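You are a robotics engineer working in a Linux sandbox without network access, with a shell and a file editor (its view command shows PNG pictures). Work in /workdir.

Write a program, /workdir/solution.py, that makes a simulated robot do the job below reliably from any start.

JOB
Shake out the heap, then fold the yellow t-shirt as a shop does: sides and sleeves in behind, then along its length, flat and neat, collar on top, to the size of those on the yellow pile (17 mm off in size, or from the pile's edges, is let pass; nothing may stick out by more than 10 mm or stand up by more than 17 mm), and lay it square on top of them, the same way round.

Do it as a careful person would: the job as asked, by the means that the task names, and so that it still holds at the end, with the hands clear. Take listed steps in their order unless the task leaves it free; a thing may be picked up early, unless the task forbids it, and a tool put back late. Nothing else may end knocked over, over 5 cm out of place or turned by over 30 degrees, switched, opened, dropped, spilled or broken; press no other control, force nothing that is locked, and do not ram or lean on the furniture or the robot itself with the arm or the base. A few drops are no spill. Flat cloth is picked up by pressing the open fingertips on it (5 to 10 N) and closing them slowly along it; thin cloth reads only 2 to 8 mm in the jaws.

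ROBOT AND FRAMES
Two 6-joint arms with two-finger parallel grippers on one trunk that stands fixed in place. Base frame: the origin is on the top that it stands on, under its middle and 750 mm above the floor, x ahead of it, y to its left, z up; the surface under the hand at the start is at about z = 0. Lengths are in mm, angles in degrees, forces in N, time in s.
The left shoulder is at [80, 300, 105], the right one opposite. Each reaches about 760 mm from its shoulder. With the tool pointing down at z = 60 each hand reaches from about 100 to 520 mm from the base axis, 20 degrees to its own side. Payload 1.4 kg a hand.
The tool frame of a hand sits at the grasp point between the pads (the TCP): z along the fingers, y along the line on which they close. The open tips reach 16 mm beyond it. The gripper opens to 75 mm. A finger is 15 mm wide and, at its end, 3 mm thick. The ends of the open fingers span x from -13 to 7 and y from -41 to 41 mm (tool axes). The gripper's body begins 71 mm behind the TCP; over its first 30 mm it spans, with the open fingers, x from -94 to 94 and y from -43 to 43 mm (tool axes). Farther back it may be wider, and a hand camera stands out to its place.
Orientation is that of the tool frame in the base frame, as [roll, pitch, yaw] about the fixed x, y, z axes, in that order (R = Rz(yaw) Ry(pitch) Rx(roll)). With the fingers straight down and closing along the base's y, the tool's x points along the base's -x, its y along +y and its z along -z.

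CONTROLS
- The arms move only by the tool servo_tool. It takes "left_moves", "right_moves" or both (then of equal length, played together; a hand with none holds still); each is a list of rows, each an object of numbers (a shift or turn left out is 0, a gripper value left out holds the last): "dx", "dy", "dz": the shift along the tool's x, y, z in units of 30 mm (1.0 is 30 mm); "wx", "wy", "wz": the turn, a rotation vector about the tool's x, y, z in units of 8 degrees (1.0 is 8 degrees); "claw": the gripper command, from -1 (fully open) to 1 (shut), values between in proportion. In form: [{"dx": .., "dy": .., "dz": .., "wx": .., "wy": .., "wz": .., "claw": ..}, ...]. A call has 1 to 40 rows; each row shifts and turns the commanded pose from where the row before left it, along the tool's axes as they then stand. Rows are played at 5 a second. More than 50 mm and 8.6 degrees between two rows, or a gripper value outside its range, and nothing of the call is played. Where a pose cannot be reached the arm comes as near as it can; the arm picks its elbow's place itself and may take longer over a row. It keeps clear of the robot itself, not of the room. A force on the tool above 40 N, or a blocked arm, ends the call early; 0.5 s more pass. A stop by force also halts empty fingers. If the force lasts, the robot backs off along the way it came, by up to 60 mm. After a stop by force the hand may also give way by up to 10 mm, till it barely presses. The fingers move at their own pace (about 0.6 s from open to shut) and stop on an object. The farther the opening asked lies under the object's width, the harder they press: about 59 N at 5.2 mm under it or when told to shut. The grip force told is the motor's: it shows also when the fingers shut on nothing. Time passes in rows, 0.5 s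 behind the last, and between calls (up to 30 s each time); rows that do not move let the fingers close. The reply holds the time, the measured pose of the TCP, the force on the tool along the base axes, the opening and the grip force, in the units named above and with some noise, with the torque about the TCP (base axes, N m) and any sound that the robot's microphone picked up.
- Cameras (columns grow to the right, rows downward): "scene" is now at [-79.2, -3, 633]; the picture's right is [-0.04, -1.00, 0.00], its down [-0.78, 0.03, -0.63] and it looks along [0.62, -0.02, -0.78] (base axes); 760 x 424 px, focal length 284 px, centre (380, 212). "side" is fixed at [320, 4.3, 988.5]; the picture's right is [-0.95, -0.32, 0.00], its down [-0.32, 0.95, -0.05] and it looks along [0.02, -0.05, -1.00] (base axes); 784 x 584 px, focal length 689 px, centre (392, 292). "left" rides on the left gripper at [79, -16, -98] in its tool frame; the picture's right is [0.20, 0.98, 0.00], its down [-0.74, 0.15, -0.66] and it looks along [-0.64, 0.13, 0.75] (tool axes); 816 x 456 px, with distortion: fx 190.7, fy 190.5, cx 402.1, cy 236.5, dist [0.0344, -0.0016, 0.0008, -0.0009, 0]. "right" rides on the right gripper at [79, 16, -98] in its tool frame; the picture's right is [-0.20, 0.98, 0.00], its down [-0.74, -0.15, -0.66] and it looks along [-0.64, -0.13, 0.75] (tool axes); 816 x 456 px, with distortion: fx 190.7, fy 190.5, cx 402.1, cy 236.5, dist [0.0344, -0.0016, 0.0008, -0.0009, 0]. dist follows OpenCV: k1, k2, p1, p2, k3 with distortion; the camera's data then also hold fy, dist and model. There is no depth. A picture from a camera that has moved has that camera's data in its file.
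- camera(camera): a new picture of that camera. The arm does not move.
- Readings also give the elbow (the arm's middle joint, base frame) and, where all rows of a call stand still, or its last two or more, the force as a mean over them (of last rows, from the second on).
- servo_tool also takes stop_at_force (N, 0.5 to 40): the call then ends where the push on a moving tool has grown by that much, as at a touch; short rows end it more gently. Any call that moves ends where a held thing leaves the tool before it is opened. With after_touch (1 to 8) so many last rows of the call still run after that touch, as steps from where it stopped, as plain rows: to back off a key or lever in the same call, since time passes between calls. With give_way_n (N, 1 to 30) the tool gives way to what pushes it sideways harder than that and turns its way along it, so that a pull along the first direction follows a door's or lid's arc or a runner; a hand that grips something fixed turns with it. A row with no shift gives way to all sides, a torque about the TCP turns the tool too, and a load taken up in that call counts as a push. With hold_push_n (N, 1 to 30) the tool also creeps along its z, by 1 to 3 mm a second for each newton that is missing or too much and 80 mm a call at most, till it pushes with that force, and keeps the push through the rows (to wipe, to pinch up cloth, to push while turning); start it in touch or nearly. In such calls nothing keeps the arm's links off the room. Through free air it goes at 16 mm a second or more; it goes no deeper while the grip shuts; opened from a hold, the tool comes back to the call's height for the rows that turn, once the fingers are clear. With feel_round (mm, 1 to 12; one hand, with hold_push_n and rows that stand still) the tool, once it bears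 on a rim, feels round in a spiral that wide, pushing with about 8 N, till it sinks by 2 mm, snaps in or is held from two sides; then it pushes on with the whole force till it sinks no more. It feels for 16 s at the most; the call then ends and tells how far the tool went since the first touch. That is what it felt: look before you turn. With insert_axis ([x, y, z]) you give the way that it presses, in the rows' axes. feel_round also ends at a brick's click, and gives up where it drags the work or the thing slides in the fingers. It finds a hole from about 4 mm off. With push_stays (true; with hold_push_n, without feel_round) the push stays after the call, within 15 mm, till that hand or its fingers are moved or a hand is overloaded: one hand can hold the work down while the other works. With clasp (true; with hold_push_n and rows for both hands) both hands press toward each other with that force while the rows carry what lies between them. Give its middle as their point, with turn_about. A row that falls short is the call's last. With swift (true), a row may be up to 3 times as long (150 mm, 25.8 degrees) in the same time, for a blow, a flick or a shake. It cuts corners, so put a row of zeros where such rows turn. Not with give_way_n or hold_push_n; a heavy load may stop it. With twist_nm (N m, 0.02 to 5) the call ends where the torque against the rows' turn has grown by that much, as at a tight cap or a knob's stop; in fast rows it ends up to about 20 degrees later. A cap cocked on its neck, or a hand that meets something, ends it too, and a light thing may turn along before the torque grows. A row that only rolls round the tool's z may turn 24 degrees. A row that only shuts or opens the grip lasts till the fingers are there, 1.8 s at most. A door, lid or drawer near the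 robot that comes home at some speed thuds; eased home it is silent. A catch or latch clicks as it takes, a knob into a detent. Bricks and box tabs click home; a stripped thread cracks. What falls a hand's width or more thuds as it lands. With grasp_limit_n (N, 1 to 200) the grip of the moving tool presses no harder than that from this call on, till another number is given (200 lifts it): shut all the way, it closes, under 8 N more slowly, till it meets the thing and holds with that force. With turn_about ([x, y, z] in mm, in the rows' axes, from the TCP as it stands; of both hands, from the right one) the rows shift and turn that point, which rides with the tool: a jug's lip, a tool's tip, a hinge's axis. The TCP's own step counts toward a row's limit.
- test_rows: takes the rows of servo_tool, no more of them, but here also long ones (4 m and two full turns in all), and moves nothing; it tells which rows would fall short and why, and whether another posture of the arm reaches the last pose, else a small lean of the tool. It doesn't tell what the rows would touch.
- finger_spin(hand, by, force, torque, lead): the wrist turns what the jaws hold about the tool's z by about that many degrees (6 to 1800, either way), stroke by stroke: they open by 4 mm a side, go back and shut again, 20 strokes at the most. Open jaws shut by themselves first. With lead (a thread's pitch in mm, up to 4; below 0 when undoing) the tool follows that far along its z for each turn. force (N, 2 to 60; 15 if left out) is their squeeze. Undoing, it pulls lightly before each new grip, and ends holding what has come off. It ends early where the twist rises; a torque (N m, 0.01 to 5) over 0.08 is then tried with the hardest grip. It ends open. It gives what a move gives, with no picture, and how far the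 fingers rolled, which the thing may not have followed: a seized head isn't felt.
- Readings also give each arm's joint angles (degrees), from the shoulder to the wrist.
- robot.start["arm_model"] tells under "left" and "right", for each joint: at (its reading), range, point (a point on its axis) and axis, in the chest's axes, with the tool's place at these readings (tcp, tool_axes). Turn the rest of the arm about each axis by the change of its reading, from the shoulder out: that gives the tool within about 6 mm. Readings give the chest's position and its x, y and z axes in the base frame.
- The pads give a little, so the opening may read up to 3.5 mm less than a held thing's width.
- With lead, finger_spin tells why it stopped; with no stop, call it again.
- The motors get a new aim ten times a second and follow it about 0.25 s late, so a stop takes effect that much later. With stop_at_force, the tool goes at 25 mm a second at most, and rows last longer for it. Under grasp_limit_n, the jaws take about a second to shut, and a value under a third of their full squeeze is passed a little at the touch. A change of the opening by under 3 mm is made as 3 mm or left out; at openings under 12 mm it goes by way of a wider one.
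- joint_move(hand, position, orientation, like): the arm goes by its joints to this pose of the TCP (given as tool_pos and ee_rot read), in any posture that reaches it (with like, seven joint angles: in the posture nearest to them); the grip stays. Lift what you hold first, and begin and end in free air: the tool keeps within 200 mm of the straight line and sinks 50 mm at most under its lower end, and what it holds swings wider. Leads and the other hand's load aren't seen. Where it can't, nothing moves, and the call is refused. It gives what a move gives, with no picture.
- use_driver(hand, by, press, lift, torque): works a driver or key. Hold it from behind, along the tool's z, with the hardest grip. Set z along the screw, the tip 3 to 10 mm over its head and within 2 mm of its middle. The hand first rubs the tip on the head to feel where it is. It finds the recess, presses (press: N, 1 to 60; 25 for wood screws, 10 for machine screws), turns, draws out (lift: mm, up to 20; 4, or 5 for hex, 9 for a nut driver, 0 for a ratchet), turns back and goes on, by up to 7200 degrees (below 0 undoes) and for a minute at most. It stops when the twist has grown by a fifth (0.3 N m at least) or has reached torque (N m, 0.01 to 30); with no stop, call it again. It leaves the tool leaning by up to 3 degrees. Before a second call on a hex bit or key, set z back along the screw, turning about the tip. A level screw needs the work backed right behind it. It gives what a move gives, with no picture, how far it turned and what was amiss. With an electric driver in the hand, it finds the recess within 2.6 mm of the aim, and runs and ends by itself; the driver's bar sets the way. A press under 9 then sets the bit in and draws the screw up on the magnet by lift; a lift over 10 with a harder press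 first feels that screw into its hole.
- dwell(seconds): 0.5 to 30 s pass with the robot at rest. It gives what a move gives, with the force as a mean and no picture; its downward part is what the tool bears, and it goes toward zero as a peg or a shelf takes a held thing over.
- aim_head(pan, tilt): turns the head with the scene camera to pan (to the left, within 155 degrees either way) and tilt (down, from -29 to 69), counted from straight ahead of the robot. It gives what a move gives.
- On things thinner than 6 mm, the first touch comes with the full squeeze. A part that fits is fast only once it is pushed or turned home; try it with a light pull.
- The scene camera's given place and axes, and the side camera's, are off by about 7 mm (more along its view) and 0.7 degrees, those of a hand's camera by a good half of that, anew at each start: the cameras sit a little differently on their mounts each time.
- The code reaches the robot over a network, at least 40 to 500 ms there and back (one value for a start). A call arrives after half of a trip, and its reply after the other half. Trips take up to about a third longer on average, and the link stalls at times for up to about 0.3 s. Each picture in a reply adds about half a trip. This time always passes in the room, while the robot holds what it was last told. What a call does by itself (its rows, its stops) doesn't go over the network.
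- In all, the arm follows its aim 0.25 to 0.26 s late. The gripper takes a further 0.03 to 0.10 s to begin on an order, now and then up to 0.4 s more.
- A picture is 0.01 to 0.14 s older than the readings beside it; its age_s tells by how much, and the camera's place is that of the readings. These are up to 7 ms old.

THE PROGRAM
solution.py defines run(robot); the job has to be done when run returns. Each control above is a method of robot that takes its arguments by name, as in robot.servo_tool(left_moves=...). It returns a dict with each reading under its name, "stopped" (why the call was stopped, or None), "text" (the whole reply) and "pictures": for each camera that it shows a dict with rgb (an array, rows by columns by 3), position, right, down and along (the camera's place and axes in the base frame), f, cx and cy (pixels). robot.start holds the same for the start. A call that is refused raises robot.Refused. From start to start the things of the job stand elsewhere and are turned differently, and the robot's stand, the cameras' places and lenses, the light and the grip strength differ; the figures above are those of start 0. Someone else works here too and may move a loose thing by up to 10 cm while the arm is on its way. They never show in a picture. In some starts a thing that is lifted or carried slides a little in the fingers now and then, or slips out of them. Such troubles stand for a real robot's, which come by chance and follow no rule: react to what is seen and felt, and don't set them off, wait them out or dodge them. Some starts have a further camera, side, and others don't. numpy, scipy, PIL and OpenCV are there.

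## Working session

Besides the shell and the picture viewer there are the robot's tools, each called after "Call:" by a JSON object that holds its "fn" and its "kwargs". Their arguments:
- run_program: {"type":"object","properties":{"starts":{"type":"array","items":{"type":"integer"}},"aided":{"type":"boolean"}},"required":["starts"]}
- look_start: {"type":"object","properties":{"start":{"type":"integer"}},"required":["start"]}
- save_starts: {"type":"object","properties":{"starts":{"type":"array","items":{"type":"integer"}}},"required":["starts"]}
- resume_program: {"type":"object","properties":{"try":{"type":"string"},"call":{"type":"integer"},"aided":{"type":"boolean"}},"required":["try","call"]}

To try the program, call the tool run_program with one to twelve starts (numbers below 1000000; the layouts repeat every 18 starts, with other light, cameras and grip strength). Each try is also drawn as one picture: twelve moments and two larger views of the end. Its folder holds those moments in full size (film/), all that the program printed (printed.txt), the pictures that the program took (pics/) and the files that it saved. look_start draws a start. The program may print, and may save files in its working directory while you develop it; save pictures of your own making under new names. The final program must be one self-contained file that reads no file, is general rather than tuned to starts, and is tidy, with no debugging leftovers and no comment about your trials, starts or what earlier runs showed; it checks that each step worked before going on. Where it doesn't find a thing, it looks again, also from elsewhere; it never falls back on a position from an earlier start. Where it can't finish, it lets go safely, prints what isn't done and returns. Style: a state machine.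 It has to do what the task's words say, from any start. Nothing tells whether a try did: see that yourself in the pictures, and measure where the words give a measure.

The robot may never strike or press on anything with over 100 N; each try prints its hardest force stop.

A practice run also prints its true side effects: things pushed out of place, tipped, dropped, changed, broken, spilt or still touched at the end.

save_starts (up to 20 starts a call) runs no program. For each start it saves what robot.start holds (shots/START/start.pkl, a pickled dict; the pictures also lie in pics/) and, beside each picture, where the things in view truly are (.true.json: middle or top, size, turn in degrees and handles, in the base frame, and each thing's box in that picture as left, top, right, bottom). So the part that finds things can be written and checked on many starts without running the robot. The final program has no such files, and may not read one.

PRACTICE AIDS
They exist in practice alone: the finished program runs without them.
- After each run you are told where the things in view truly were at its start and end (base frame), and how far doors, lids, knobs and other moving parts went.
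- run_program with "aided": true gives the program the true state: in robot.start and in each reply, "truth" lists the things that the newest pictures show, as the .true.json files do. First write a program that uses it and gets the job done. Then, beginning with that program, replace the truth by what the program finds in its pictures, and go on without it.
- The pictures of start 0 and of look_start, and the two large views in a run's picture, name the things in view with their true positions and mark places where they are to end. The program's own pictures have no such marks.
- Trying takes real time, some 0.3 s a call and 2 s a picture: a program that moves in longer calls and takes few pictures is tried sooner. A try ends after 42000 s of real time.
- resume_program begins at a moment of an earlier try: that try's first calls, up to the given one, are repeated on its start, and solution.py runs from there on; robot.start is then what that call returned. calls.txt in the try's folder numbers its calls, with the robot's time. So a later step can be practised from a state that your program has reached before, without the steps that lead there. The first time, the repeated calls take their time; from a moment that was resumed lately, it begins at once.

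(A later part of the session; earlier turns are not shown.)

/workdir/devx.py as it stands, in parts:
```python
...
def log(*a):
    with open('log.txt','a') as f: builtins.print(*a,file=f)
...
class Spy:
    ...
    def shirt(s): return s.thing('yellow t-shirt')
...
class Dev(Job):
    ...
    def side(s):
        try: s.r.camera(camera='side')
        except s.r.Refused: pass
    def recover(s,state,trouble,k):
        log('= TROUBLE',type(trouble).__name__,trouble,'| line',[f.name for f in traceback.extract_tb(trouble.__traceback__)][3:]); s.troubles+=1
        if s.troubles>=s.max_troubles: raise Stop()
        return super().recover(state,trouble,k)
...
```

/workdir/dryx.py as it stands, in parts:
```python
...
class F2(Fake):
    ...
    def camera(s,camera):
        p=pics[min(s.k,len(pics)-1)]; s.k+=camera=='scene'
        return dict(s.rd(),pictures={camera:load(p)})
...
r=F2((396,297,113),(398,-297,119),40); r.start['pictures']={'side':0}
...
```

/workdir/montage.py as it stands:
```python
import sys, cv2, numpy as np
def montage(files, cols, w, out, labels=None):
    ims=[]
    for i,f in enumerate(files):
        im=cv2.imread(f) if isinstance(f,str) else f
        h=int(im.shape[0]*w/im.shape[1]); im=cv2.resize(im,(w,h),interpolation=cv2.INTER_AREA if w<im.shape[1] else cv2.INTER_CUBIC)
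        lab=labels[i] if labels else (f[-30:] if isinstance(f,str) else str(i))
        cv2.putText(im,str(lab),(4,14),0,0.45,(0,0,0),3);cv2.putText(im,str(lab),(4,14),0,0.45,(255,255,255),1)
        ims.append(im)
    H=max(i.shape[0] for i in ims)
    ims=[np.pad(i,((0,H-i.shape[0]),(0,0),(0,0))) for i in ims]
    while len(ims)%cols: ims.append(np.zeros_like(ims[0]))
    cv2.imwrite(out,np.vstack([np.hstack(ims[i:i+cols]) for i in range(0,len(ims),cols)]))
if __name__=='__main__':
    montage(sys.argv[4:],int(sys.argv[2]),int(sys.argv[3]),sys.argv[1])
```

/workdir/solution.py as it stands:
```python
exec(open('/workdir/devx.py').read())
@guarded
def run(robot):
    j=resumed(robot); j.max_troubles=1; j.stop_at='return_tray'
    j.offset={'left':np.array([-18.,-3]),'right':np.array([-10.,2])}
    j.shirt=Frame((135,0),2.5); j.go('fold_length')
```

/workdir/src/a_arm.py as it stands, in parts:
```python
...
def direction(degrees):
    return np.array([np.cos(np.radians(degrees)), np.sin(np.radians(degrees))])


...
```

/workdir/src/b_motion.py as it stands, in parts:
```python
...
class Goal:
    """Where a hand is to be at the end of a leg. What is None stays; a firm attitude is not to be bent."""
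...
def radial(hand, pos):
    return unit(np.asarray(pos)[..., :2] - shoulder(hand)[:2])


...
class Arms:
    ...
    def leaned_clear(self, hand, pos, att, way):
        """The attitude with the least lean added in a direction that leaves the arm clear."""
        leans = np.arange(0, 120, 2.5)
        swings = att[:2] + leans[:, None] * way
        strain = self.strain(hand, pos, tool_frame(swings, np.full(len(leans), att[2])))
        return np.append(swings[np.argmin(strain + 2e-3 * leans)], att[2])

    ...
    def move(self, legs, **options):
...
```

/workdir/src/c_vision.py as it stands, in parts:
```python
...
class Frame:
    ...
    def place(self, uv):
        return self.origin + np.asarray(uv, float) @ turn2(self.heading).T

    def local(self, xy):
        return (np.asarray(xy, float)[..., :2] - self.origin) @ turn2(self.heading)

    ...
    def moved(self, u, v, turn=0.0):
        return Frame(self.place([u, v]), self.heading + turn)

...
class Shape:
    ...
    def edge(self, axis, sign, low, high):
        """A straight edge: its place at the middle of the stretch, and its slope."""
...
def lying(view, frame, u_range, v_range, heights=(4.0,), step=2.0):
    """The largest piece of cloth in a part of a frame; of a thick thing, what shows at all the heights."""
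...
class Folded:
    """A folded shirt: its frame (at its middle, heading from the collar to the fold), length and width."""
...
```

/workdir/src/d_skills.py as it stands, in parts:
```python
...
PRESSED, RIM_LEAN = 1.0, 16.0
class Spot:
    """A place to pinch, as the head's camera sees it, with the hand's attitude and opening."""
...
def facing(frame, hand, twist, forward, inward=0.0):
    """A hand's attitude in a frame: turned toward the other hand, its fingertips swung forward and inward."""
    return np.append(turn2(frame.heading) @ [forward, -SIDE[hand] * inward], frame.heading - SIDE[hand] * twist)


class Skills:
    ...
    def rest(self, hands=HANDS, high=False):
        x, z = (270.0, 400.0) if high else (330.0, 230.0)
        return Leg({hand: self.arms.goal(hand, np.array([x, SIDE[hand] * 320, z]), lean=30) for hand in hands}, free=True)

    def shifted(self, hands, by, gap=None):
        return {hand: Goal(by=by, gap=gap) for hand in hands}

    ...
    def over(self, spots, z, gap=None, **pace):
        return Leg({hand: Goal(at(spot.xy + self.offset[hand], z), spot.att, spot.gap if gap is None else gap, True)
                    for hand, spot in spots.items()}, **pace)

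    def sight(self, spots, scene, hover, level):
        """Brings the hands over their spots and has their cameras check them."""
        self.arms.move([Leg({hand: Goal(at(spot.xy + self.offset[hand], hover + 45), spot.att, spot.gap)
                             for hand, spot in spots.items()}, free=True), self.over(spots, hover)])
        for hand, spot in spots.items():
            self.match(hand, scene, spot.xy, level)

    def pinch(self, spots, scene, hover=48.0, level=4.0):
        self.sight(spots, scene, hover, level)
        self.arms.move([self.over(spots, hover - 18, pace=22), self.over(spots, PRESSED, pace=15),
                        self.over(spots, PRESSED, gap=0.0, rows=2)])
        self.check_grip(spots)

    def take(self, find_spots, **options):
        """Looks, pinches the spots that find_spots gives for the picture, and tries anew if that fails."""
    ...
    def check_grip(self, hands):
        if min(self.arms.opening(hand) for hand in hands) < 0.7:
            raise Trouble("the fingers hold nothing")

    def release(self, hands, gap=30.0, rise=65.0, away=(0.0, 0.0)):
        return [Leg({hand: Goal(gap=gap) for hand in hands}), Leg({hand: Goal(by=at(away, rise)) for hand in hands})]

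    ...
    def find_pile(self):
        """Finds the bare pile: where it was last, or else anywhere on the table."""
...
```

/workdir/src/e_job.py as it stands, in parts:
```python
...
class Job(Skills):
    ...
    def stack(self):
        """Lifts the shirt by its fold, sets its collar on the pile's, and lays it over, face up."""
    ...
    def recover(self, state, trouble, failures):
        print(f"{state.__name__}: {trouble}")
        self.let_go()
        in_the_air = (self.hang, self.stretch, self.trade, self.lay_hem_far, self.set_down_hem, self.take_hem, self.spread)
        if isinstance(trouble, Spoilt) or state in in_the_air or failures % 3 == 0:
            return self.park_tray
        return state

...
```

```bash
cd /workdir && cat src/e_job.py
```

```text
# ------------------------------------------------------------------ the job

PARKED, BESIDE = (310.0, -395.0), (395.0, -220.0)
TIME_LIMIT = 1500.0


class Spoilt(Trouble):
    """The shirt does not lie as a state needs it; it has to be shaken out anew."""


class Job(Skills):
    """The state machine. A state looks, checks what it finds, acts, and returns the next state."""

    def __init__(self, robot):
        super().__init__(robot)
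        self.holder, self.holds_end, self.trades = "left", False, 0
        self.half_span, self.drape = 0.0, None
        self.hem, self.hem_way = None, 1.0
        self.shirt = None
        self.sides_open = []

    def survey(self):
        self.edges = table_edges([self.look(pan, 52) for pan in (45, 0, -45)])
        self.arms.walls = [edge for edge in self.edges if abs(wrap(bearing(edge[0]) - 150)) < 90]
        return self.park_tray

    def park_tray(self):
        """Slides the tray out of the room that the spread shirt needs."""
        found = self.find_pile()[1]
        self.pile_size = np.array([found.length + 4, found.width])
        if self.work.local(self.pile.box(*self.pile_size / 2 + TRAY_MARGIN))[:, 1].max() < -228:
            return self.grab_heap
        self.slide_tray(self.work.moved(*PARKED))
        return self.park_tray

    # Shaking out

    def find_heap(self):
        for aside in (15, -25, 55):
            try:
                return lying(self.look_at_shirt(54, aside), Frame((0, 0)), (80, 640), (-480, 640), (55.0,), 4.0).core()
            except Trouble:
                continue
        raise Trouble("the heap is not seen")

    def grab_heap(self):
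        arms = self.arms
        arms.move([self.rest(high=True)])
        place = self.find_heap()
        hand = "left" if place[1] > -130 else "right"
        arms.move([Leg({hand: arms.goal(hand, at(place, 230.0), lean=20, gap=OPEN_GAP)})])
        place = place + lying(self.picture(hand), Frame(place), (-190, 190), (-190, 190), (55.0,), 4.0).core()
        for z in (76.0, 40.0, PRESSED):
            arms.move([Leg({hand: arms.goal(hand, at(place, z + 70), lean=12, gap=OPEN_GAP)}),
                       Leg({hand: arms.goal(hand, at(place, z), lean=10)}, pace=30), Leg({hand: Goal(gap=0.0)}, rows=4)])
            if arms.opening(hand) > 0.7:
                self.holder, self.holds_end = hand, False
                return self.hang
        raise Trouble("the fingers got no hold of the heap")

    def hang(self):
        """Hangs the shirt from one hand, shakes it, trails its lowest end on the table and takes that."""
        arms, hand = self.arms, self.holder
        side, other = SIDE[hand], OTHER[hand]

        def holding(u, v, z, lean):
            return {hand: arms.goal(hand, self.work.point(u, side * v, z), lean=lean)}

        arms.move([Leg(self.shifted([hand], 60 * UP)), Leg({**holding(330, 40, 220, 40), **self.rest([other]).goals}),
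                   Leg(holding(320, 45, 535, 85))])
        self.shake([hand])
        length = np.clip(arms.tcp(hand)[2] - self.look_at_hanging([hand]).extent(1)[0], 240, 520)
        arms.move([Leg(holding(330, -50, length + 5, 70)), Leg(holding(330, 205, length - 140, 50))])
        self.take(lambda scene: self.tip_spot(other, lying(scene, self.work, (120, 560), (-300, 300)), (0, -side)))
        self.holder = other
        if self.holds_end:
            self.trades = 0
            return self.stretch
        arms.move([Leg({hand: Goal(gap=OPEN_GAP)}, rows=2)])
        self.holds_end = True
        return self.hang

    def stretch(self):
        """Pulls the shirt taut between the hands, shakes it, and tells from its outline by what it hangs."""
        low = [hand for hand in HANDS if self.arms.pos[hand][2] < 40]
        self.arms.move([Leg(self.shifted(low, 70 * UP)), self.abreast(380, 130, 240, 40), self.abreast(400, 130, 490, 75)])
        self.half_span = self.tauten(255)
        self.shake(HANDS)
        self.drape = self.look_at_hanging(HANDS)
        depths = self.drape.depths(np.arange(-100, 101, 40))
        if self.half_span < 172 and min(depths) > 355:
            return self.set_down_hem
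        if min(depths) > 255 and np.ptp(depths) < 55:
            return self.lay_hem_far
        self.trades += 1
        if self.trades > 5:
            raise Spoilt("the shirt does not come open")
        return self.trade

    def trade(self):
        """Lays the shirt out; the hand with the older grip lets go and takes the far tip on the other's side."""
        arms, keeper, other = self.arms, self.holder, OTHER[self.holder]
        side, half = SIDE[keeper], self.half_span
        v, z = self.drape.tip((0.3 * side, -1))
        depth = np.clip(self.drape.top - z, 200, 440)
        shift = np.clip(side * v - 10, 0, 130)

        def hands_at(u, near, far, z, lean):
            return Leg({hand: arms.goal(hand, self.work.point(u, SIDE[hand] * v, z), lean=lean)
                        for hand, v in ((keeper, near), (other, min(far, 215)))})

        end = max(690 - depth - 200, 215)
        arms.move([hands_at(450, half - shift, half + shift, depth + 25, 65),
                   hands_at(end, min(max(half - shift, 135), 215), half, max(depth - 255, 50), 40)]
                  + self.release([other], 45) + [self.rest([other])])
        self.take(lambda scene: self.tip_spot(other, lying(scene, self.work, (end + 50, 600), (-250, 250)), (1, 0.3 * side)))
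        self.holder = other
        return self.stretch

    def lay_hem_far(self):
        """Lays the shirt, which hangs by its sleeves, on the table with its hem away from the robot."""
        half, depth = self.half_span + 2, np.median(self.drape.depths(np.arange(-100, 101, 40)))
        self.arms.move([self.abreast(480, half, depth + 25, 60), self.abreast(480, half, depth - 10, 55),
                        self.abreast(240, half, depth - 255, 10), self.abreast(215, half, 35, 0)]
                       + self.release(HANDS, 40, 90) + [self.rest()])
        self.hem, self.hem_way = self.work.moved(450, 0), 1.0
        return self.take_hem

    def set_down_hem(self):
        """Sets the hem down to take it anew: as it is if the print faces the robot, else turned for the hands to swap."""
        arms, half = self.arms, self.half_span

        def hands_at(u, v, z, turn, lean):
            frame = self.work.moved(u, v, turn)
            return Leg({hand: arms.goal(hand, frame.point(0, SIDE[hand] * half, z), lean=lean) for hand in HANDS})

        if self.drape.print_area > 2500:
            legs = [hands_at(440, 0, 420, 0, 65), hands_at(390, 0, 200, 0, 35), hands_at(225, 0, 35, 0, 0)]
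            self.hem = self.work.moved(215, 0)
        else:
            legs = [hands_at(380, 30, 450, -45, 75), hands_at(370, 90, 380, -80, 65), hands_at(360, 110, 190, -90, 40),
                    hands_at(320, -20, 40, -102, 5)]
            self.hem = self.work.moved(318, -30, 78)
        arms.move(legs + self.release(HANDS, 40, 80) + [self.rest()])
        self.hem_way = -1.0
        return self.take_hem

    def hem_corners(self, scene):
        """The spots on the hem, just inside its corners, at which the fingers close across it."""
        way, frame = self.hem_way, self.hem
        shape = lying(scene, frame, (-130, 130), (-240, 240))
        left, right = (shape.tip((1.4 * way, side)) for side in (1, -1))
        turn = bearing(left - right) - 90
        if not 255 < np.linalg.norm(left - right) < 355 or abs(turn) > 32:
            raise Spoilt("the hem does not lie open")
        frame = frame.moved(*(left + right) / 2, turn)
        shape = lying(scene, frame, (-90, 90), (-220, 220))
        wishes = {}
        for hand in HANDS:
            side = SIDE[hand]
            v = shape.edge(1, side, *sorted([-10 * way, -36 * way]))[0]
            u = shape.edge(0, way, *sorted([v - 30 * side, v - 6 * side]))[0]
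            wishes[hand] = (u - 5 * way, v - 13 * side, -90 * side)
        self.half_span = (wishes["left"][1] - wishes["right"][1]) / 2
        return self.spots(frame, wishes, 34.0)

    def take_hem(self):
        """Shakes the shirt by the corners of its hem."""
        self.take(self.hem_corners)
        half = self.half_span = self.half_span + 4
        self.arms.move([Leg(self.shifted(HANDS, 70 * UP)), self.along_hem(380, half - 8, 240, 45),
                        self.along_hem(420, half, 490, 82)])
        self.shake(HANDS)
        self.drape = self.look_at_hanging(HANDS)
        if min(self.drape.depths(np.arange(-100, 101, 40))) < 340:
            self.trades += 1
            return self.stretch
        return self.spread if self.drape.print_area > 2500 else self.set_down_hem

    def spread(self):
        """Draws the shirt out over the table's edge, so that it lies face down with its hem toward the robot."""
        half = self.half_span
        self.arms.move([self.along_hem(590, half, 460, 80), self.along_hem(590, half, 440, 78, rows=3),
                        self.along_hem(240, half, 118, 20, 62), self.along_hem(122, half - 2, 24, 20, 48, pace=30)]
                       + self.release(HANDS, 24, 70) + [self.rest()])
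        self.hem, self.hem_way = self.work.moved(115, 0), -1.0
        return self.check_spread

    def check_spread(self):
        shirt = Spread(self.look_at_shirt(), self.hem)
        sleeves = [SIDE[hand] * shirt.shape.tip((0, SIDE[hand]))[1] for hand in HANDS]
        if shirt.shape.print_area > 1500:
            raise Spoilt("the shirt lies face up")
        if shirt.half < 142 or min(sleeves) < shirt.half + 12 or abs(wrap(shirt.frame.heading - self.work.heading)) > 12:
            return self.take_hem
        self.shirt, self.sides_open = shirt.frame, list(HANDS)
        return self.fold_side

    # Folding

    def fold_side(self):
        """Turns one side in, by its cuff and its corner of the hem together."""
        own = self.sides_open[0]
        side, gap = SIDE[own], 30.0
        outward = side * direction(self.shirt.heading + 90)

        def cuff_and_corner(scene):
            shape = lying(scene, self.shirt, (-40, 500), (-290, 290))
            border = shape.border(1, side, 220, 440)
            outer = border[side * border[:, 1] > (side * border[:, 1]).max() - 32]
            (u, v), corner = outer[len(outer) // 2], shape.edge(1, side, 20, 50)[0]
            return self.spots(self.shirt, {own: (u, v - 8 * side, 0.0), OTHER[own]: (32.0, corner - 6 * side, 0.0)}, gap, 20.0)

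        ends = {}
        for hand, spot in self.take(cuff_and_corner).items():
            u, v = self.shirt.local(spot.xy)
            width = self.pile_size[1] + (2 if hand == own else -12)
            place = self.shirt.place([u, side * (width + gap / 2) - v]) + self.offset[hand]
            ends[hand] = at(place, 28.0), spot.att + at(18 * outward, 0.0)
        self.arms.move(self.arcs(ends, 0.92))
        self.check_grip(HANDS)
        self.arms.move(self.release(HANDS, 22, 60, -16 * outward) + [self.rest()])
        self.sides_open.pop(0)
        return self.fold_side if self.sides_open else self.fold_length

    def fold_length(self):
        """Takes the hem by its corners and lays it on the shoulders."""
        strips = []

        def corners(scene):
            strip = Spread(scene, self.shirt, 8.0)
            strips.append(strip)
            if strip.half > self.pile_size[1] / 2 + 15:
                raise Spoilt("the sides are not folded in")
            spots = {}
            for hand in HANDS:
                side = SIDE[hand]
                v = strip.shape.edge(1, side, 10, 50)[0]
                u = strip.shape.edge(0, -1, *sorted([v - 45 * side, v - 12 * side]))[0]
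                spots[hand] = Spot(strip.frame.place([u + 17, v - 4 * side]), facing(strip.frame, hand, 172, -8, 14), 40.0)
            return spots

        self.take(corners, level=8.0)
        strip, frame = strips[-1], strips[-1].frame
        overhangs = self.room_on_table(frame.place([strip.length, 0])) < -15
        length = 2 * self.pile_size[0] - 16 if overhangs else strip.length
        fold = length - self.pile_size[0] + 7
        end = 2 * fold - 42
        log('    fold', strip.length, length, fold, strip.half)

        def carried(u, z, twist, forward, inward):
            return Leg({hand: Goal(at(frame.place([u, SIDE[hand] * (strip.half - 16)]) + self.offset[hand], z),
                                   facing(frame, hand, twist, forward, inward)) for hand in HANDS}, pace=35)

        self.arms.move([carried(35, 60, 150, -5, 24), carried(fold - 70, 150, 105, 3, 32), carried(fold + 10, 182, 75, 8, 33),
                        carried(fold + 118, 128, 35, 14, 31), carried(end - 8, 64, 8, 18, 18), carried(end, 42, 0, 18, 14)])
        self.check_grip(HANDS)
        self.arms.move(self.release(HANDS, 26, 60) + [self.rest()])
        self.shirt = frame.moved(length - self.pile_size[0] / 2, 0, 180)
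        return self.check_folded

    def check_folded(self):
        bundle = Folded(self.look_at_shirt(), self.shirt, (4.0, 16.0))
        self.shirt = bundle.frame
        return self.fetch_tray

    # Stacking

    def fetch_tray(self):
        """Slides the tray next to the folded shirt, where both hands reach the pile."""
        self.find_pile()
        edge = self.work.local(self.shirt.box(*self.pile_size / 2))[:, 1].min()
        target = self.work.moved(BESIDE[0], min(BESIDE[1], edge - 18 - TRAY_MARGIN - self.pile_size[1] / 2))
        if np.linalg.norm(self.pile.origin - target.origin) < 28 and abs(wrap(self.pile.heading - target.heading)) < 8:
            return self.stack
        self.slide_tray(target)
        return self.fetch_tray

    def stack(self):
        """Lifts the shirt by its fold, sets its collar on the pile's, and lays it over, face up."""
        arms = self.arms
        scene, pile = self.find_pile()
        leans = {"left": 32.0, "right": 23.0}
        fold, half = pile.length / 2, self.pile_size[1] / 2 - 14

        def fold_spots(frame, z):
            spots = {}
            for hand in HANDS:
                xy = frame.place([0, SIDE[hand] * half])
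                att = facing(frame, hand, 90, 0, leans[hand])
                spots[hand] = Spot(xy, arms.leaned_clear(hand, at(xy + self.offset[hand], z), att, radial(hand, xy)), 42.0)
            return spots

        def holding(frame, offsets, u, z, forward, pace):
            return Leg({hand: Goal(at(frame.place([u, SIDE[hand] * half]) + offsets[hand], z),
                                   facing(frame, hand, 90, forward, leans[hand])) for hand in HANDS}, pace=pace)

        self.sight(fold_spots(pile.frame.moved(fold - 15, 0), PILE_TOP + 55), scene, PILE_TOP + 55, PILE_TOP - 8)
        offsets = dict(self.offset)
        arms.move([Leg(self.shifted(HANDS, 70 * UP)), self.rest()])

        def fold_ends(scene):
            bundle = Folded(scene, self.shirt, (4.0, 16.0))
            self.shirt = bundle.frame
            return fold_spots(bundle.frame.moved(bundle.length / 2 - 8, 0, 180), TIP)

        self.take(fold_ends, hover=62.0, level=10.0)
        frame = self.shirt.moved(0, 0, 180)
        arms.move([holding(frame, self.offset, -90, 50, 0, 25), holding(frame, self.offset, -20, 170, 15, 35),
                   holding(frame, self.offset, -40, 310, 42, 35), holding(pile.frame, offsets, -110, 320, 48, 30)])
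        self.check_grip(HANDS)
        arms.move([holding(pile.frame, offsets, *step) for step in
                   ((-120, 275, 44, 25), (-85, 235, 30, 30), (fold - 55, 100, 5, 30), (fold - 29, 76, 0, 15))])
        self.check_grip(HANDS)
        arms.move(self.release(HANDS, 30, 70) + [self.rest(high=True)])
        return self.check_stack

    def check_stack(self):
        self.look(bearing(self.pile.origin + [80, 0]), 54)
        return self.return_tray

    def return_tray(self):
        if self.home is not None:
            self.slide_tray(self.home)
        self.arms.move([self.rest(high=True)])
        return None

    # Running

    def recover(self, state, trouble, failures):
        print(f"{state.__name__}: {trouble}")
        self.let_go()
        in_the_air = (self.hang, self.stretch, self.trade, self.lay_hem_far, self.set_down_hem, self.take_hem, self.spread)
        if isinstance(trouble, Spoilt) or state in in_the_air or failures % 3 == 0:
            return self.park_tray
        return state

    def run(self):
        state, failures = self.survey, {}
        while state is not None and self.arms.reading["t"] < TIME_LIMIT:
            try:
                state = self.step(state)
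            except (Trouble, self.robot.Refused) as trouble:
                failures[state] = failures.get(state, 0) + 1
                state = self.recover(state, trouble, failures[state])

    def step(self, state):
        return state()
```

Call:
{"fn": "resume_program", "kwargs": {"try": "033_start26", "call": 68, "aided": true}}

```text
start 26: the program ran to its end; ended at 215 s after 42 calls; force stops 0; side effects: rs tray was pushed out of place; picture: runs/036_start26/film.png
truly, at the start (base frame, mm): yellow t-shirt middle [366.0, -66.0, 33.0], its own corners (two of the hem, then the upper outer ends) [[378.0, -44.0, 1.0], [378.0, -96.0, 2.0], [414.0, -143.0, 1.0], [309.0, -27.0, 1.0]], the middle of its top edge [373.0, -91.0, 69.0], 18% lying open; folded yellow t-shirt middle [338.0, -446.0, 35.0], turned 96.0 degrees; folded yellow t-shirt middle [334.0, -445.0, 14.0], turned 95.0 degrees; stock tray middle [337.0, -443.0, 11.0], turned 96.0 degrees
truly, at the end (base frame, mm): yellow t-shirt middle [409.0, -231.0, 59.0], its own corners (two of the hem, then the upper outer ends) [[365.0, -339.0, 39.0], [382.0, -137.0, 52.0], [355.0, -261.0, 59.0], [368.0, -202.0, 49.0]], the middle of its top edge [285.0, -228.0, 45.0], 32% lying open; folded yellow t-shirt middle [399.0, -227.0, 35.0], turned 90.0 degrees; folded yellow t-shirt middle [398.0, -223.0, 14.0], turned 90.0 degrees; stock tray middle [400.0, -221.0, 11.0], turned 91.0 degrees
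```

```bash
cd /workdir && cat runs/036_start26/log.txt | cut -c1-260; ls runs/036_start26/pics | tail -30; cat tops.py
```

```text
= fold_length t=0 #0
 #1 [1s t=] camera side  [[127,-36,16],[144,54,26],[450,-8,12],[459,48,30]] n[556,22,2] open 0.54 top 31.0
 #2 [1s t=138.2] aim_head  
 #3 [2s t=] camera scene  [[127,-36,16],[144,54,26],[450,-8,12],[459,48,30]] n[556,22,2] open 0.54 top 31.0
 #4 [6s t=144.2]    | l25 [132,74,47] e[3,-2,-1] a[-9,-10,-169] F[1,-1,2] g40.3/0 | r25 [139,-91,50] e[-2,0,2] a[-9,14,175] F[-3,-2,-1] g41.6/0
 #5 [7s t=] camera left 
    match left [146, 79] offset [-20, 6]
 #6 [8s t=] camera right 
    match right [151, -93] offset [-13, 6]
 #7 [20s t=146.8]    | l5 [138,68,21] e[11,-17,20] a[-7,-14,-169] F[-2,3,16] g3.2/56 | r5 [142,-74,20] e[3,12,18] a[-9,14,175] F[-1,-3,12] g1.9/56
    fold 435.0 435.0 218.0 91.62222222222222
 #8 [83s t=152.8]    | l26 [504,97,46] e[3,0,4] a[19,-13,3] F[-7,2,0] g3.2/57 | r26 [513,-53,46] e[-3,2,4] a[17,15,3] F[-6,-3,-1] g1.9/56
 #9 [96s t=155.8]    | l11 [333,320,231] e[3,0,1] a[30,2,4] F[2,-1,3] g26.2/0 | r11 [328,-318,235] e[-2,2,5] a[30,-2,-4] F[1,0,2] g25.9/0
= check_folded t=155.8 #9
 #10 [97s t=] camera side  [[522,-55,15],[509,92,20],[449,-9,10],[466,44,24]] n[554,20,2] open 0.31 top 41.0
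 #11 [97s t=] camera scene  [[522,-55,15],[509,92,20],[449,-9,10],[466,44,24]] n[554,20,2] open 0.31 top 41.0
= fetch_tray t=155.8 #11
 #12 [98s t=157.6]    | l4 [271,321,400] e[1,1,0] a[57,5,5] F[0,-2,-5] g26.2/0 | r4 [268,-322,403] e[-2,-2,3] a[57,-5,-5] F[0,1,-5] g25.9/0
 #13 [99s t=159.2] aim_head  
 #14 [99s t=] camera scene  [[522,-55,15],[509,92,20],[449,-9,10],[466,44,24]] n[554,20,2] open 0.31 top 41.0
 #15 [101s t=162.6]    | r12 [334,-568,71] e[-3,2,5] a[11,17,5] F[-5,6,-2] g23.0/0
 #16 [102s t=] camera right 
 #17 [102s t=164.2]    | r4 [334,-566,31] e[-2,0,6] a[11,17,5] F[-1,1,1] g23.0/0
 #18 [103s t=165.3]    | r2 [332,-560,26] e[-4,0,2] a[11,17,5] F[3,-4,1] g7.0/6
 #19 [107s t=168.7]    | r14 [385,-335,26] e[3,-8,0] a[0,16,0] F[2,-1,0] g5.4/24
 #20 [109s t=170.3]    | r5 [377,-345,152] e[-4,2,2] a[8,16,0] F[-4,2,-2] g16.6/0
= fetch_tray t=170.3 #20
 #21 [110s t=172.7]    | l7 [270,321,400] e[0,1,0] a[57,5,5] F[0,-1,-1] g26.2/0 | r7 [266,-320,403] e[-4,0,3] a[57,-5,-5] F[0,-2,1] g16.6/0
 #22 [110s t=174.1] aim_head  
 #23 [111s t=] camera scene  [[522,-55,15],[509,92,20],[449,-9,10],[466,44,24]] n[554,20,2] open 0.31 top 41.0
= stack t=174.1 #23
 #24 [111s t=175.1]    | l1 [270,321,400] e[0,1,0] a[57,5,5] F[0,-1,-1] g26.2/0 | r1 [266,-319,403] e[-4,1,3] a[57,-5,-5] F[0,0,0] g16.6/0
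 #25 [112s t=176.2] aim_head  
 #26 [112s t=] camera scene  [[522,-55,15],[509,92,20],[449,-9,10],[466,44,24]] n[554,20,2] open 0.31 top 41.0
 #27 [114s t=179.9]    | l14 [483,-151,101] e[5,0,0] a[12,-45,-89] F[3,-2,0] g40.6/0 | r14 [484,-311,106] e[-2,-2,5] a[2,23,91] F[-6,1,-2] g42.6/0
 #28 [115s t=] camera left 
    match left [498, -158] offset [-14, 28]
 #29 [116s t=] camera right 
    match right [500, -316] offset [-6, 0]
 #30 [118s t=183.9]    | l14 [333,318,228] e[3,-2,-2] a[30,2,4] F[2,1,2] g40.6/0 | r14 [328,-320,232] e[-2,0,2] a[30,-2,-4] F[2,1,0] g42.6/0
 #31 [118s t=185.3] aim_head  
 #32 [119s t=] camera scene  [[522,-55,15],[509,92,20],[449,-9,10],[466,44,24]] n[554,20,2] open 0.31 top 41.0
 #33 [120s t=188.8]    | l13 [332,118,62] e[4,0,0] a[1,-32,-87] F[2,-1,2] g40.6/0 | r13 [342,-70,68] e[-1,-2,6] a[-1,23,93] F[3,2,0] g42.6/0
 #34 [121s t=] camera left 
    match left [341, 89] offset [-9, 10]
 #35 [122s t=] camera right 
    match right [348, -69] offset [-4, 5]
 #36 [219s t=196.6]    | l7 [357,87,23] e[25,-12,22] a[1,-32,-87] F[0,0,7] g6.4/28 | r7 [356,-54,23] e[12,10,22] a[-1,23,93] F[0,0,8] g6.1/32
 #37 [278s t=201.7]    | l22 [278,-138,317] e[-1,-6,-3] a[48,-31,-89] F[1,-5,3] g6.1/27 | r22 [282,-309,317] e[-7,8,-3] a[48,24,91] F[0,3,1] g5.4/56
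 #38 [368s t=205.1]    | l14 [472,-137,86] e[1,-8,10] a[9,-41,-89] F[0,-1,3] g6.1/26 | r14 [477,-308,82] e[-3,7,6] a[0,23,91] F[-5,1,0] g5.1/56
 #39 [450s t=213.7]    | l16 [272,318,401] e[2,-2,1] a[57,5,5] F[0,2,-4] g30.1/0 | r16 [267,-318,402] e[-3,2,2] a[57,-5,-5] F[0,2,-3] g30.1/0
= check_stack t=213.7 #39
 #40 [451s t=] camera side  [[365,-339,39],[382,-137,52],[355,-261,59],[368,-202,49]] n[285,-228,45] open 0.32 top 88.0
 #41 [452s t=215.3] aim_head  
 #42 [453s t=] camera scene  [[365,-339,39],[382,-137,52],[355,-261,59],[368,-202,49]] n[285,-228,45] open 0.32 top 88.0
= return_tray t=215.3 #42
= STOP
= END t=215.3 real 453
096_left.json
096_left.png
097_right.json
097_right.png
103_side.json
103_side.png
104_scene.json
104_scene.png
107_scene.json
107_scene.png
109_right.json
109_right.png
117_scene.json
117_scene.png
120_scene.json
120_scene.png
122_left.json
122_left.png
123_right.json
123_right.png
126_scene.json
126_scene.png
128_left.json
128_left.png
129_right.json
129_right.png
136_side.json
136_side.png
138_scene.json
138_scene.png
"""top views: tops.py RUNDIR-GLOB  pic:xc:yc:z ...  (pic = 'side-1' newest side picture etc.)"""
import sys,os,re
from vis import *
from montage import montage
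d=sorted(glob.glob('runs/'+sys.argv[1]))[-1]; ims=[]; labs=[]
for a in sys.argv[2:]:
    n,xc,yc,z,*r=a.split(':'); xc,yc,z=int(xc),int(yc),int(z); h=int(r[0]) if r else 170
    c,k=re.match(r'([a-z]+)(-?\d+)',n).groups(); f=sorted(glob.glob(d+f'/pics/*_{c}.png'))[int(k)]
    ims.append(top(load(f),(xc-h,xc+h),(yc-h,yc+h),z,h/240)); labs.append(f.split('/')[-1]+f' c{xc},{yc}')
if os.path.exists('v/a.png'): os.remove('v/a.png')
montage(ims,min(4,len(ims)),480,'v/a.png',labs)
```

View /workdir/runs/036_start26/film.png

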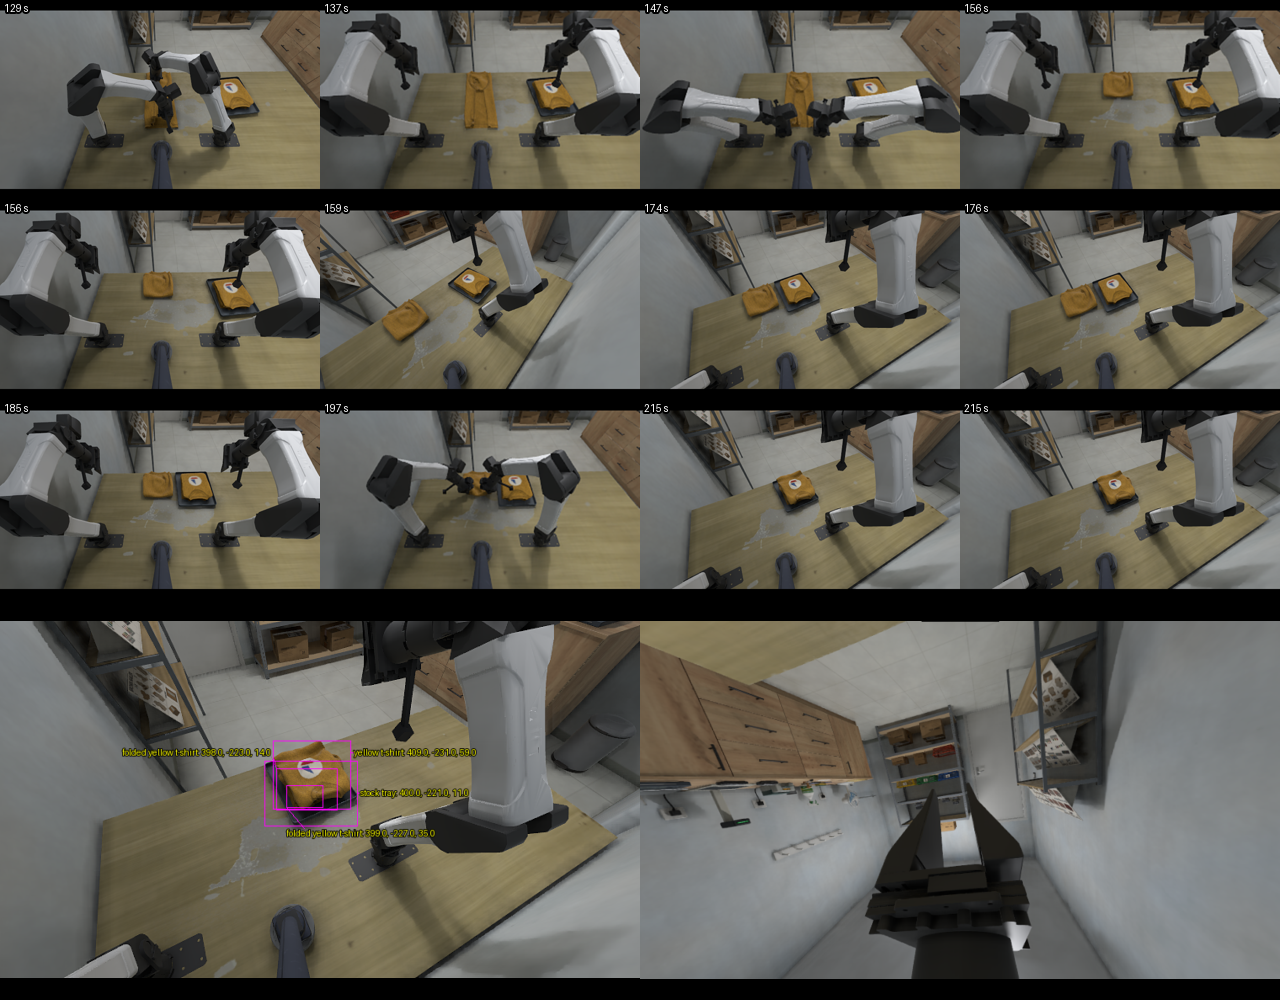

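```bash
cd /workdir && python tops.py '036*' side-2:450:20:20 side-1:400:-225:55 scene-1:400:-225:55 scene-2:450:20:20
```

```text
(no output)
```

View /workdir/v/a.png

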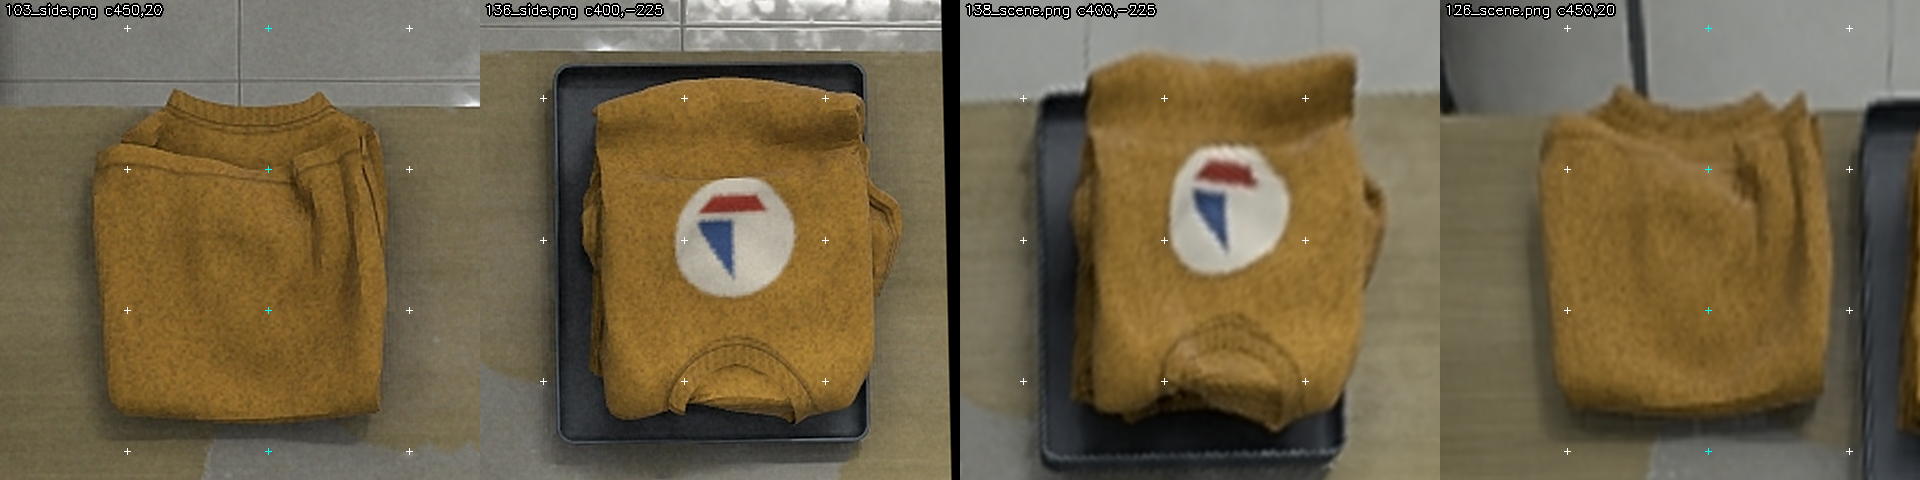

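```bash
cd /workdir && cp -r src /tmp/src_bak_036 && cat kintest.py && cat dryx.py && python - <<'E'
import re
s=open('src/e_job.py').read()
a=s.index("        self.take(corners, level=8.0)"); b=s.index("    def check_folded")
s=s[:a]+'''        self.take(corners, level=8.0)
        strip, frame = strips[-1], strips[-1].frame

        def carried(u, z, twist, forward, inward):
            return Leg({hand: Goal(at(frame.place([u, SIDE[hand] * (strip.half - 20)]) + self.offset[hand], z),
                                   facing(frame, hand, twist, forward, inward)) for hand in HANDS}, pace=35)

        self.arms.move([carried(35, 70, 150, -5, 24), carried(70, 205, 120, 5, 34), carried(146, 190, 75, 8, 33),
                        carried(254, 128, 35, 14, 31)])
        self.peek()
        self.arms.move([carried(285, 80, 8, 16, 18)])
        self.peek(True)
        self.arms.move([carried(316, 56, 0, 16, 16), carried(322, 42, 0, 16, 14)])
        self.check_grip(HANDS)
        self.arms.move(self.release(HANDS, 26, 60) + [self.rest()])
        self.shirt = frame.moved(365 - self.pile_size[0] / 2, 0, 180)
        return self.check_folded

'''+s[b:]
a=s.index("    def stack(self):"); b=s.index("    def check_stack")
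s=s[:a]+'''    def stack(self):
        """Lifts the shirt by its shoulders and hem together, sets its fold on the pile's, and lays it over, face up."""
        arms = self.arms
        scene, pile = self.find_pile()
        half, inward = self.pile_size[1] / 2 - 19, 21.0

        def spot(hand, frame, u, z, forward):
            xy, att = frame.place([u, SIDE[hand] * half]), facing(frame, hand, 90, forward, inward)
            return Spot(xy, arms.leaned_clear(hand, at(xy + self.offset[hand], z), att, radial(hand, xy)), 46.0)

        def holding(frame, offsets, u, z, forward, pace):
            return Leg({hand: Goal(at(frame.place([u, SIDE[hand] * half]) + offsets[hand], z),
                                   facing(frame, hand, 90, forward, inward)) for hand in HANDS}, pace=pace)

        hover = PILE_TOP + 55
        self.sight({hand: spot(hand, pile.frame, -pile.length / 2 + 45, hover, 20) for hand in HANDS}, scene, hover, PILE_TOP - 8)
        offsets = dict(self.offset)
        arms.move([Leg(self.shifted(HANDS, 70 * UP)), self.rest()])

        def shoulders(scene):
            self.shirt = Folded(scene, self.shirt, (4.0, 16.0)).frame
            frame = self.shirt.moved(0, 0, 180)
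            shape = lying(scene, frame, (-170, 170), (-150, 150), (14.0,))
            return {hand: spot(hand, frame, shape.edge(0, 1, SIDE[hand] * half - 9, SIDE[hand] * half + 9)[0] - 13, TIP, -7)
                    for hand in HANDS}

        spots = self.take(shoulders, hover=62.0, level=14.0, pressed=6.0)
        frame = self.shirt.moved(0, 0, 180)
        grip = np.mean([frame.local(spot.xy)[0] for spot in spots.values()]) - 17
        log('    grip', grip)
        self.peek(True)
        arms.move([holding(frame, self.offset, grip + 10, 60, 0, 25), holding(frame, self.offset, grip - 40, 170, 15, 35),
                   holding(frame, self.offset, grip - 70, 310, 35, 35), holding(pile.frame, offsets, 125, 310, 48, 30)])
        self.peek()
        self.check_grip(HANDS)
        arms.move([holding(pile.frame, offsets, *step) for step in
                   ((125, 255, 42, 25), (60, 215, 32, 30), (-grip + 35, 125, 25, 30), (-grip - 6, 82, 25, 15))])
        self.check_grip(HANDS)
        self.peek(True)
        back = -direction(pile.frame.heading)
        arms.move([Leg(self.shifted(HANDS, at(8 * back, 0.0), 26.0), rows=2), Leg(self.shifted(HANDS, at(45 * back, 45.0)), pace=25),
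                   Leg(self.shifted(HANDS, 50 * UP)), self.rest(high=True)])
        return self.check_stack

'''+s[b:]
open('src/e_job.py','w').write(s)
s=open('src/d_skills.py').read()
s=s.replace("def pinch(self, spots, scene, hover=48.0, level=4.0):","def pinch(self, spots, scene, hover=48.0, level=4.0, pressed=PRESSED):")
s=s.replace("self.over(spots, PRESSED, pace=15),\n                        self.over(spots, PRESSED, gap=0.0, rows=2)])","self.over(spots, pressed, pace=15),\n                        self.over(spots, pressed, gap=0.0, rows=2)])")
open('src/d_skills.py','w').write(s)
s=open('devx.py').read()
s=s.replace("    def recover(s,state,trouble,k):","    def peek(s,hands=False):\n        s.side(); s.r.camera(camera='scene')\n        if hands: s.r.camera(camera='left'); s.r.camera(camera='right')\n    def recover(s,state,trouble,k):")
open('devx.py','w').write(s)
E
ls runs/036_start26/pics/*scene.png | tail -8; cat fake.py | head -70
```

```text
import sys; sys.path.insert(0,'/workdir')
exec(open('/workdir/devx.py').read())
from fake import Fake
os.makedirs('/tmp/f_start0',exist_ok=True); os.chdir('/tmp/f_start0'); open('log.txt','w')
class K(Job):
    def match(s,*a): pass
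    def look_at_shirt(s,*a): return None
    def tauten(s,limit): s.arms.move([s.abreast(400,s.want+6,490,75)]); return s.want
    def look_at_hanging(s,h): return s.drape
class D:
    def __init__(s,v=0,depth=300,pr=0): s.top=490; s.v=v; s.d=depth; s.print_area=pr
    def tip(s,w): return s.v,490-s.d
    def depths(s,p): return np.full(len(p),s.d)
def fresh():
    j=K(Fake((396,297,113),(398,-297,119),75)); j.pile=Frame((310,-395),0); j.pile_size=np.array([222,180.])
    j.edges=[(direction(a),o) for a,o in ((0,555),(90,425),(180,200),(-90,900))]; j.arms.walls=j.edges[1:3]
    plan=j.arms.plan; move=j.arms.move; j.rep=[]
    def plan2(legs,start=None):
        out=plan(legs,start); txt=f'{out[2]:.1f}'
        if out[2]>0.5:
            for h,t in out[0].items():
                fr=tool_frame(t[:,3:5],t[:,5]); sl,B=solve_arm(h,t[:,:3],fr); o=out[0].get(OTHER[h])
                oB=solve_arm(OTHER[h],o[:,:3],tool_frame(o[:,3:5],o[:,5]))[1] if o is not None else j.arms.balls(OTHER[h])
                st=j.arms.strain(h,t[:,:3],fr,oB); k=st.argmax()
                if st[k]>0.45: txt+=f' <{h[0]} leg{np.searchsorted(out[1],k)} {I(t[k,:6])} sl{sl[k]:.0f} body{body_gap(h,B)[k]:.0f} oth{ball_gap(B,oB)[k]:.0f}>'.replace(', ',',')
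        j.rep.append(txt); return out
    j.arms.plan=plan2; j.arms.move([j.rest()]); j.rep.clear()
    return j
def attempt(name,j,f):
    j.rep.clear()
    try: f()
    except Trouble as e: j.rep.append('TROUBLE '+str(e))
    print(name,' '.join(j.rep))
def held(j,half):
    j.arms.move([Leg({h:Goal(gap=0.) for h in HANDS}),j.abreast(380,130,240,40),j.abreast(400,half+6,490,75)]); j.half_span=half
"""dry run of the experiment in solution.py on one canned scene picture: dryx.py PICTURE [variant]"""
import sys,os,glob; sys.path.insert(0,'/workdir')
from fake import Fake
from vis import load
pics=[sorted(glob.glob('/workdir/runs/'+p))[-1] for p in sys.argv[1].split(',')]
class F2(Fake):
    k=0
    def camera(s,camera):
        p=pics[min(s.k,len(pics)-1)]; s.k+=camera=='scene'
        return dict(s.rd(),pictures={camera:load(p)})
d='/tmp/f_start'+(sys.argv[2] if len(sys.argv)>2 else '0'); os.makedirs(d,exist_ok=True); os.chdir(d); open('log.txt','w')
ns={}; exec(open('/workdir/solution.py').read(),ns); g=ns
A=g['Arms']; plan=A.plan; I=g['I']
def plan2(s,legs,start=None):
    out=plan(s,legs,start)
    if out[2]>0.5:
        g['log']('   STRAIN',round(out[2],2))
        for h,t in out[0].items():
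            fr=g['tool_frame'](t[:,3:5],t[:,5]); sl,B=g['solve_arm'](h,t[:,:3],fr); st=s.strain(h,t[:,:3],fr); k=st.argmax()
            if st[k]>0.4: g['log']('     ',h,k,len(t),I(t[k,:6]),'slack',round(sl[k]),'body',round(g['body_gap'](h,B)[k]))
    return out
A.plan=plan2; g['Dev'].match=lambda *a:None; g['Dev'].look_at_hanging=lambda *a:None; g['Dev'].tauten=lambda s,limit:limit-20
r=F2((396,297,113),(398,-297,119),40); r.start['pictures']={'side':0}
g['run'](r); print(''.join(l[:230]+('' if len(l)<230 else '\n') for l in open('log.txt') if '-v' in sys.argv or not l.startswith(' #')))
runs/036_start26/pics/094_scene.png
runs/036_start26/pics/104_scene.png
runs/036_start26/pics/107_scene.png
runs/036_start26/pics/117_scene.png
runs/036_start26/pics/120_scene.png
runs/036_start26/pics/126_scene.png
runs/036_start26/pics/138_scene.png
"""dry run of solution.py: kinematics only"""
import sys,numpy as np
from scipy.spatial.transform import Rotation as R_
class Fake:
    class Refused(Exception): pass
    def __init__(s,l=(232,203,85),r=(230,-202,85),gap=4,truth=None):
        s.p={'left':np.array(l,float),'right':np.array(r,float)}; s.R={h:R_.from_euler('xyz',[180,0,180],degrees=True).as_matrix() for h in s.p}; s.g={h:gap for h in s.p}; s.t=0; s.truth=truth; s.start=s.rd()
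    def rd(s):
        d=dict(t=round(s.t,1),stopped=None,text='',pictures={},truth=s.truth)
        for h in s.p: d.update({h+'_tool_pos':s.p[h].tolist(),h+'_ee_rot':R_.from_matrix(s.R[h]).as_euler('xyz',degrees=True).tolist(),h+'_finger_gap':round(s.g[h],1),h+'_grip_force':0,h+'_wrist_force':[0,0,0]})
        return d
    def servo_tool(s,**k):
        for h in s.p:
            for row in k.get(h+'_moves',[]):
                d=np.array([row[x] for x in('dx','dy','dz')])*30; w=np.array([row[x] for x in('wx','wy','wz')])*8
                m=3 if k.get('swift') else 1
                assert np.linalg.norm(d)<=50*m and np.linalg.norm(w)<=8.6*m,(d,w)
                s.p[h]=s.p[h]+s.R[h]@d; s.R[h]=s.R[h]@R_.from_rotvec(w,degrees=True).as_matrix(); s.g[h]=max(4,(1-row['claw'])*37.5)
        s.t+=0.5+0.2*max(len(k.get(h+'_moves',[])) for h in s.p); return s.rd()
    def __getattr__(s,n): return lambda **k: s.rd()
if __name__=='__main__':
    import os; os.makedirs('/tmp/f_start0',exist_ok=True); os.chdir('/tmp/f_start0'); open('log.txt','w')
    ns={}; exec(open('/workdir/solution.py').read(),ns)
    try: ns['run'](Fake(*eval(sys.argv[1]) if len(sys.argv)>1 else ()))
    finally: print(open('log.txt').read())
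```

```bash
cd /workdir && grep -n "peek" src/e_job.py devx.py | head; python dryx.py '036*/pics/094_scene.png,036*/pics/094_scene.png,036*/pics/094_scene.png,036*/pics/104_scene.png,036*/pics/117_scene.png,036*/pics/120_scene.png,036*/pics/126_scene.png' 0
```

```text
src/e_job.py:254:        self.peek()
src/e_job.py:256:        self.peek(True)
src/e_job.py:310:        self.peek(True)
src/e_job.py:313:        self.peek()
src/e_job.py:318:        self.peek(True)
devx.py:54:    def peek(s,hands=False):
= fold_length t=0 #0
   >> 
   STRAIN 0.57
      left 2 7 [128, 76, 30, -7, -14, -169] slack 27 body 23
      right 5 7 [141, -91, 1, -9, 14, 175] slack 14 body 9
   >> 
   >> 
   >> 
   >> 
   >> 
= check_folded t=16.4 #15
= fetch_tray t=16.4 #17
   >> 
= stack t=17.7 #20
   >> 
   STRAIN 0.91
   STRAIN 0.91
   STRAIN 0.91
   STRAIN 0.91
   >> 
   >> 
   >> 
   >> 
    grip 67.20000000000005
   >> 
   >> 
   >> 
= check_stack t=45.3 #42
= return_tray t=45.3 #45
= STOP
= END t=45.3 real 2
```

```bash
cd /workdir && sed -i 's/shape = lying(scene, frame, (-170, 170), (-150, 150), (14.0,))/shape = lying(scene, frame, (-170, 170), (-150, 150), (20.0,))/; s/hover=62.0, level=14.0, pressed=6.0/hover=66.0, level=20.0, pressed=6.0/' src/e_job.py && grep -n "level=20" src/e_job.py
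```

```text
306:        spots = self.take(shoulders, hover=66.0, level=20.0, pressed=6.0)
```

Call:
{"fn": "resume_program", "kwargs": {"try": "033_start26", "call": 68, "aided": true}}

```text
start 26: the program ran to its end; ended at 225 s after 60 calls; force stops 0; side effects: rs tray was pushed out of place; picture: runs/037_start26/film.png
truly, at the start (base frame, mm): yellow t-shirt middle [366.0, -66.0, 33.0], its own corners (two of the hem, then the upper outer ends) [[378.0, -44.0, 1.0], [378.0, -96.0, 2.0], [414.0, -143.0, 1.0], [309.0, -27.0, 1.0]], the middle of its top edge [373.0, -91.0, 69.0], 18% lying open; folded yellow t-shirt middle [338.0, -446.0, 35.0], turned 96.0 degrees; folded yellow t-shirt middle [334.0, -445.0, 14.0], turned 95.0 degrees; stock tray middle [337.0, -443.0, 11.0], turned 96.0 degrees
truly, at the end (base frame, mm): yellow t-shirt middle [436.0, -191.0, 52.0], its own corners (two of the hem, then the upper outer ends) [[358.0, -101.0, 41.0], [479.0, -38.0, 21.0], [397.0, -212.0, 56.0], [389.0, -256.0, 47.0]], the middle of its top edge [306.0, -219.0, 47.0], 36% lying open; folded yellow t-shirt middle [400.0, -224.0, 35.0], turned 91.0 degrees; folded yellow t-shirt middle [398.0, -219.0, 14.0], turned 90.0 degrees; stock tray middle [400.0, -221.0, 11.0], turned 91.0 degrees
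```

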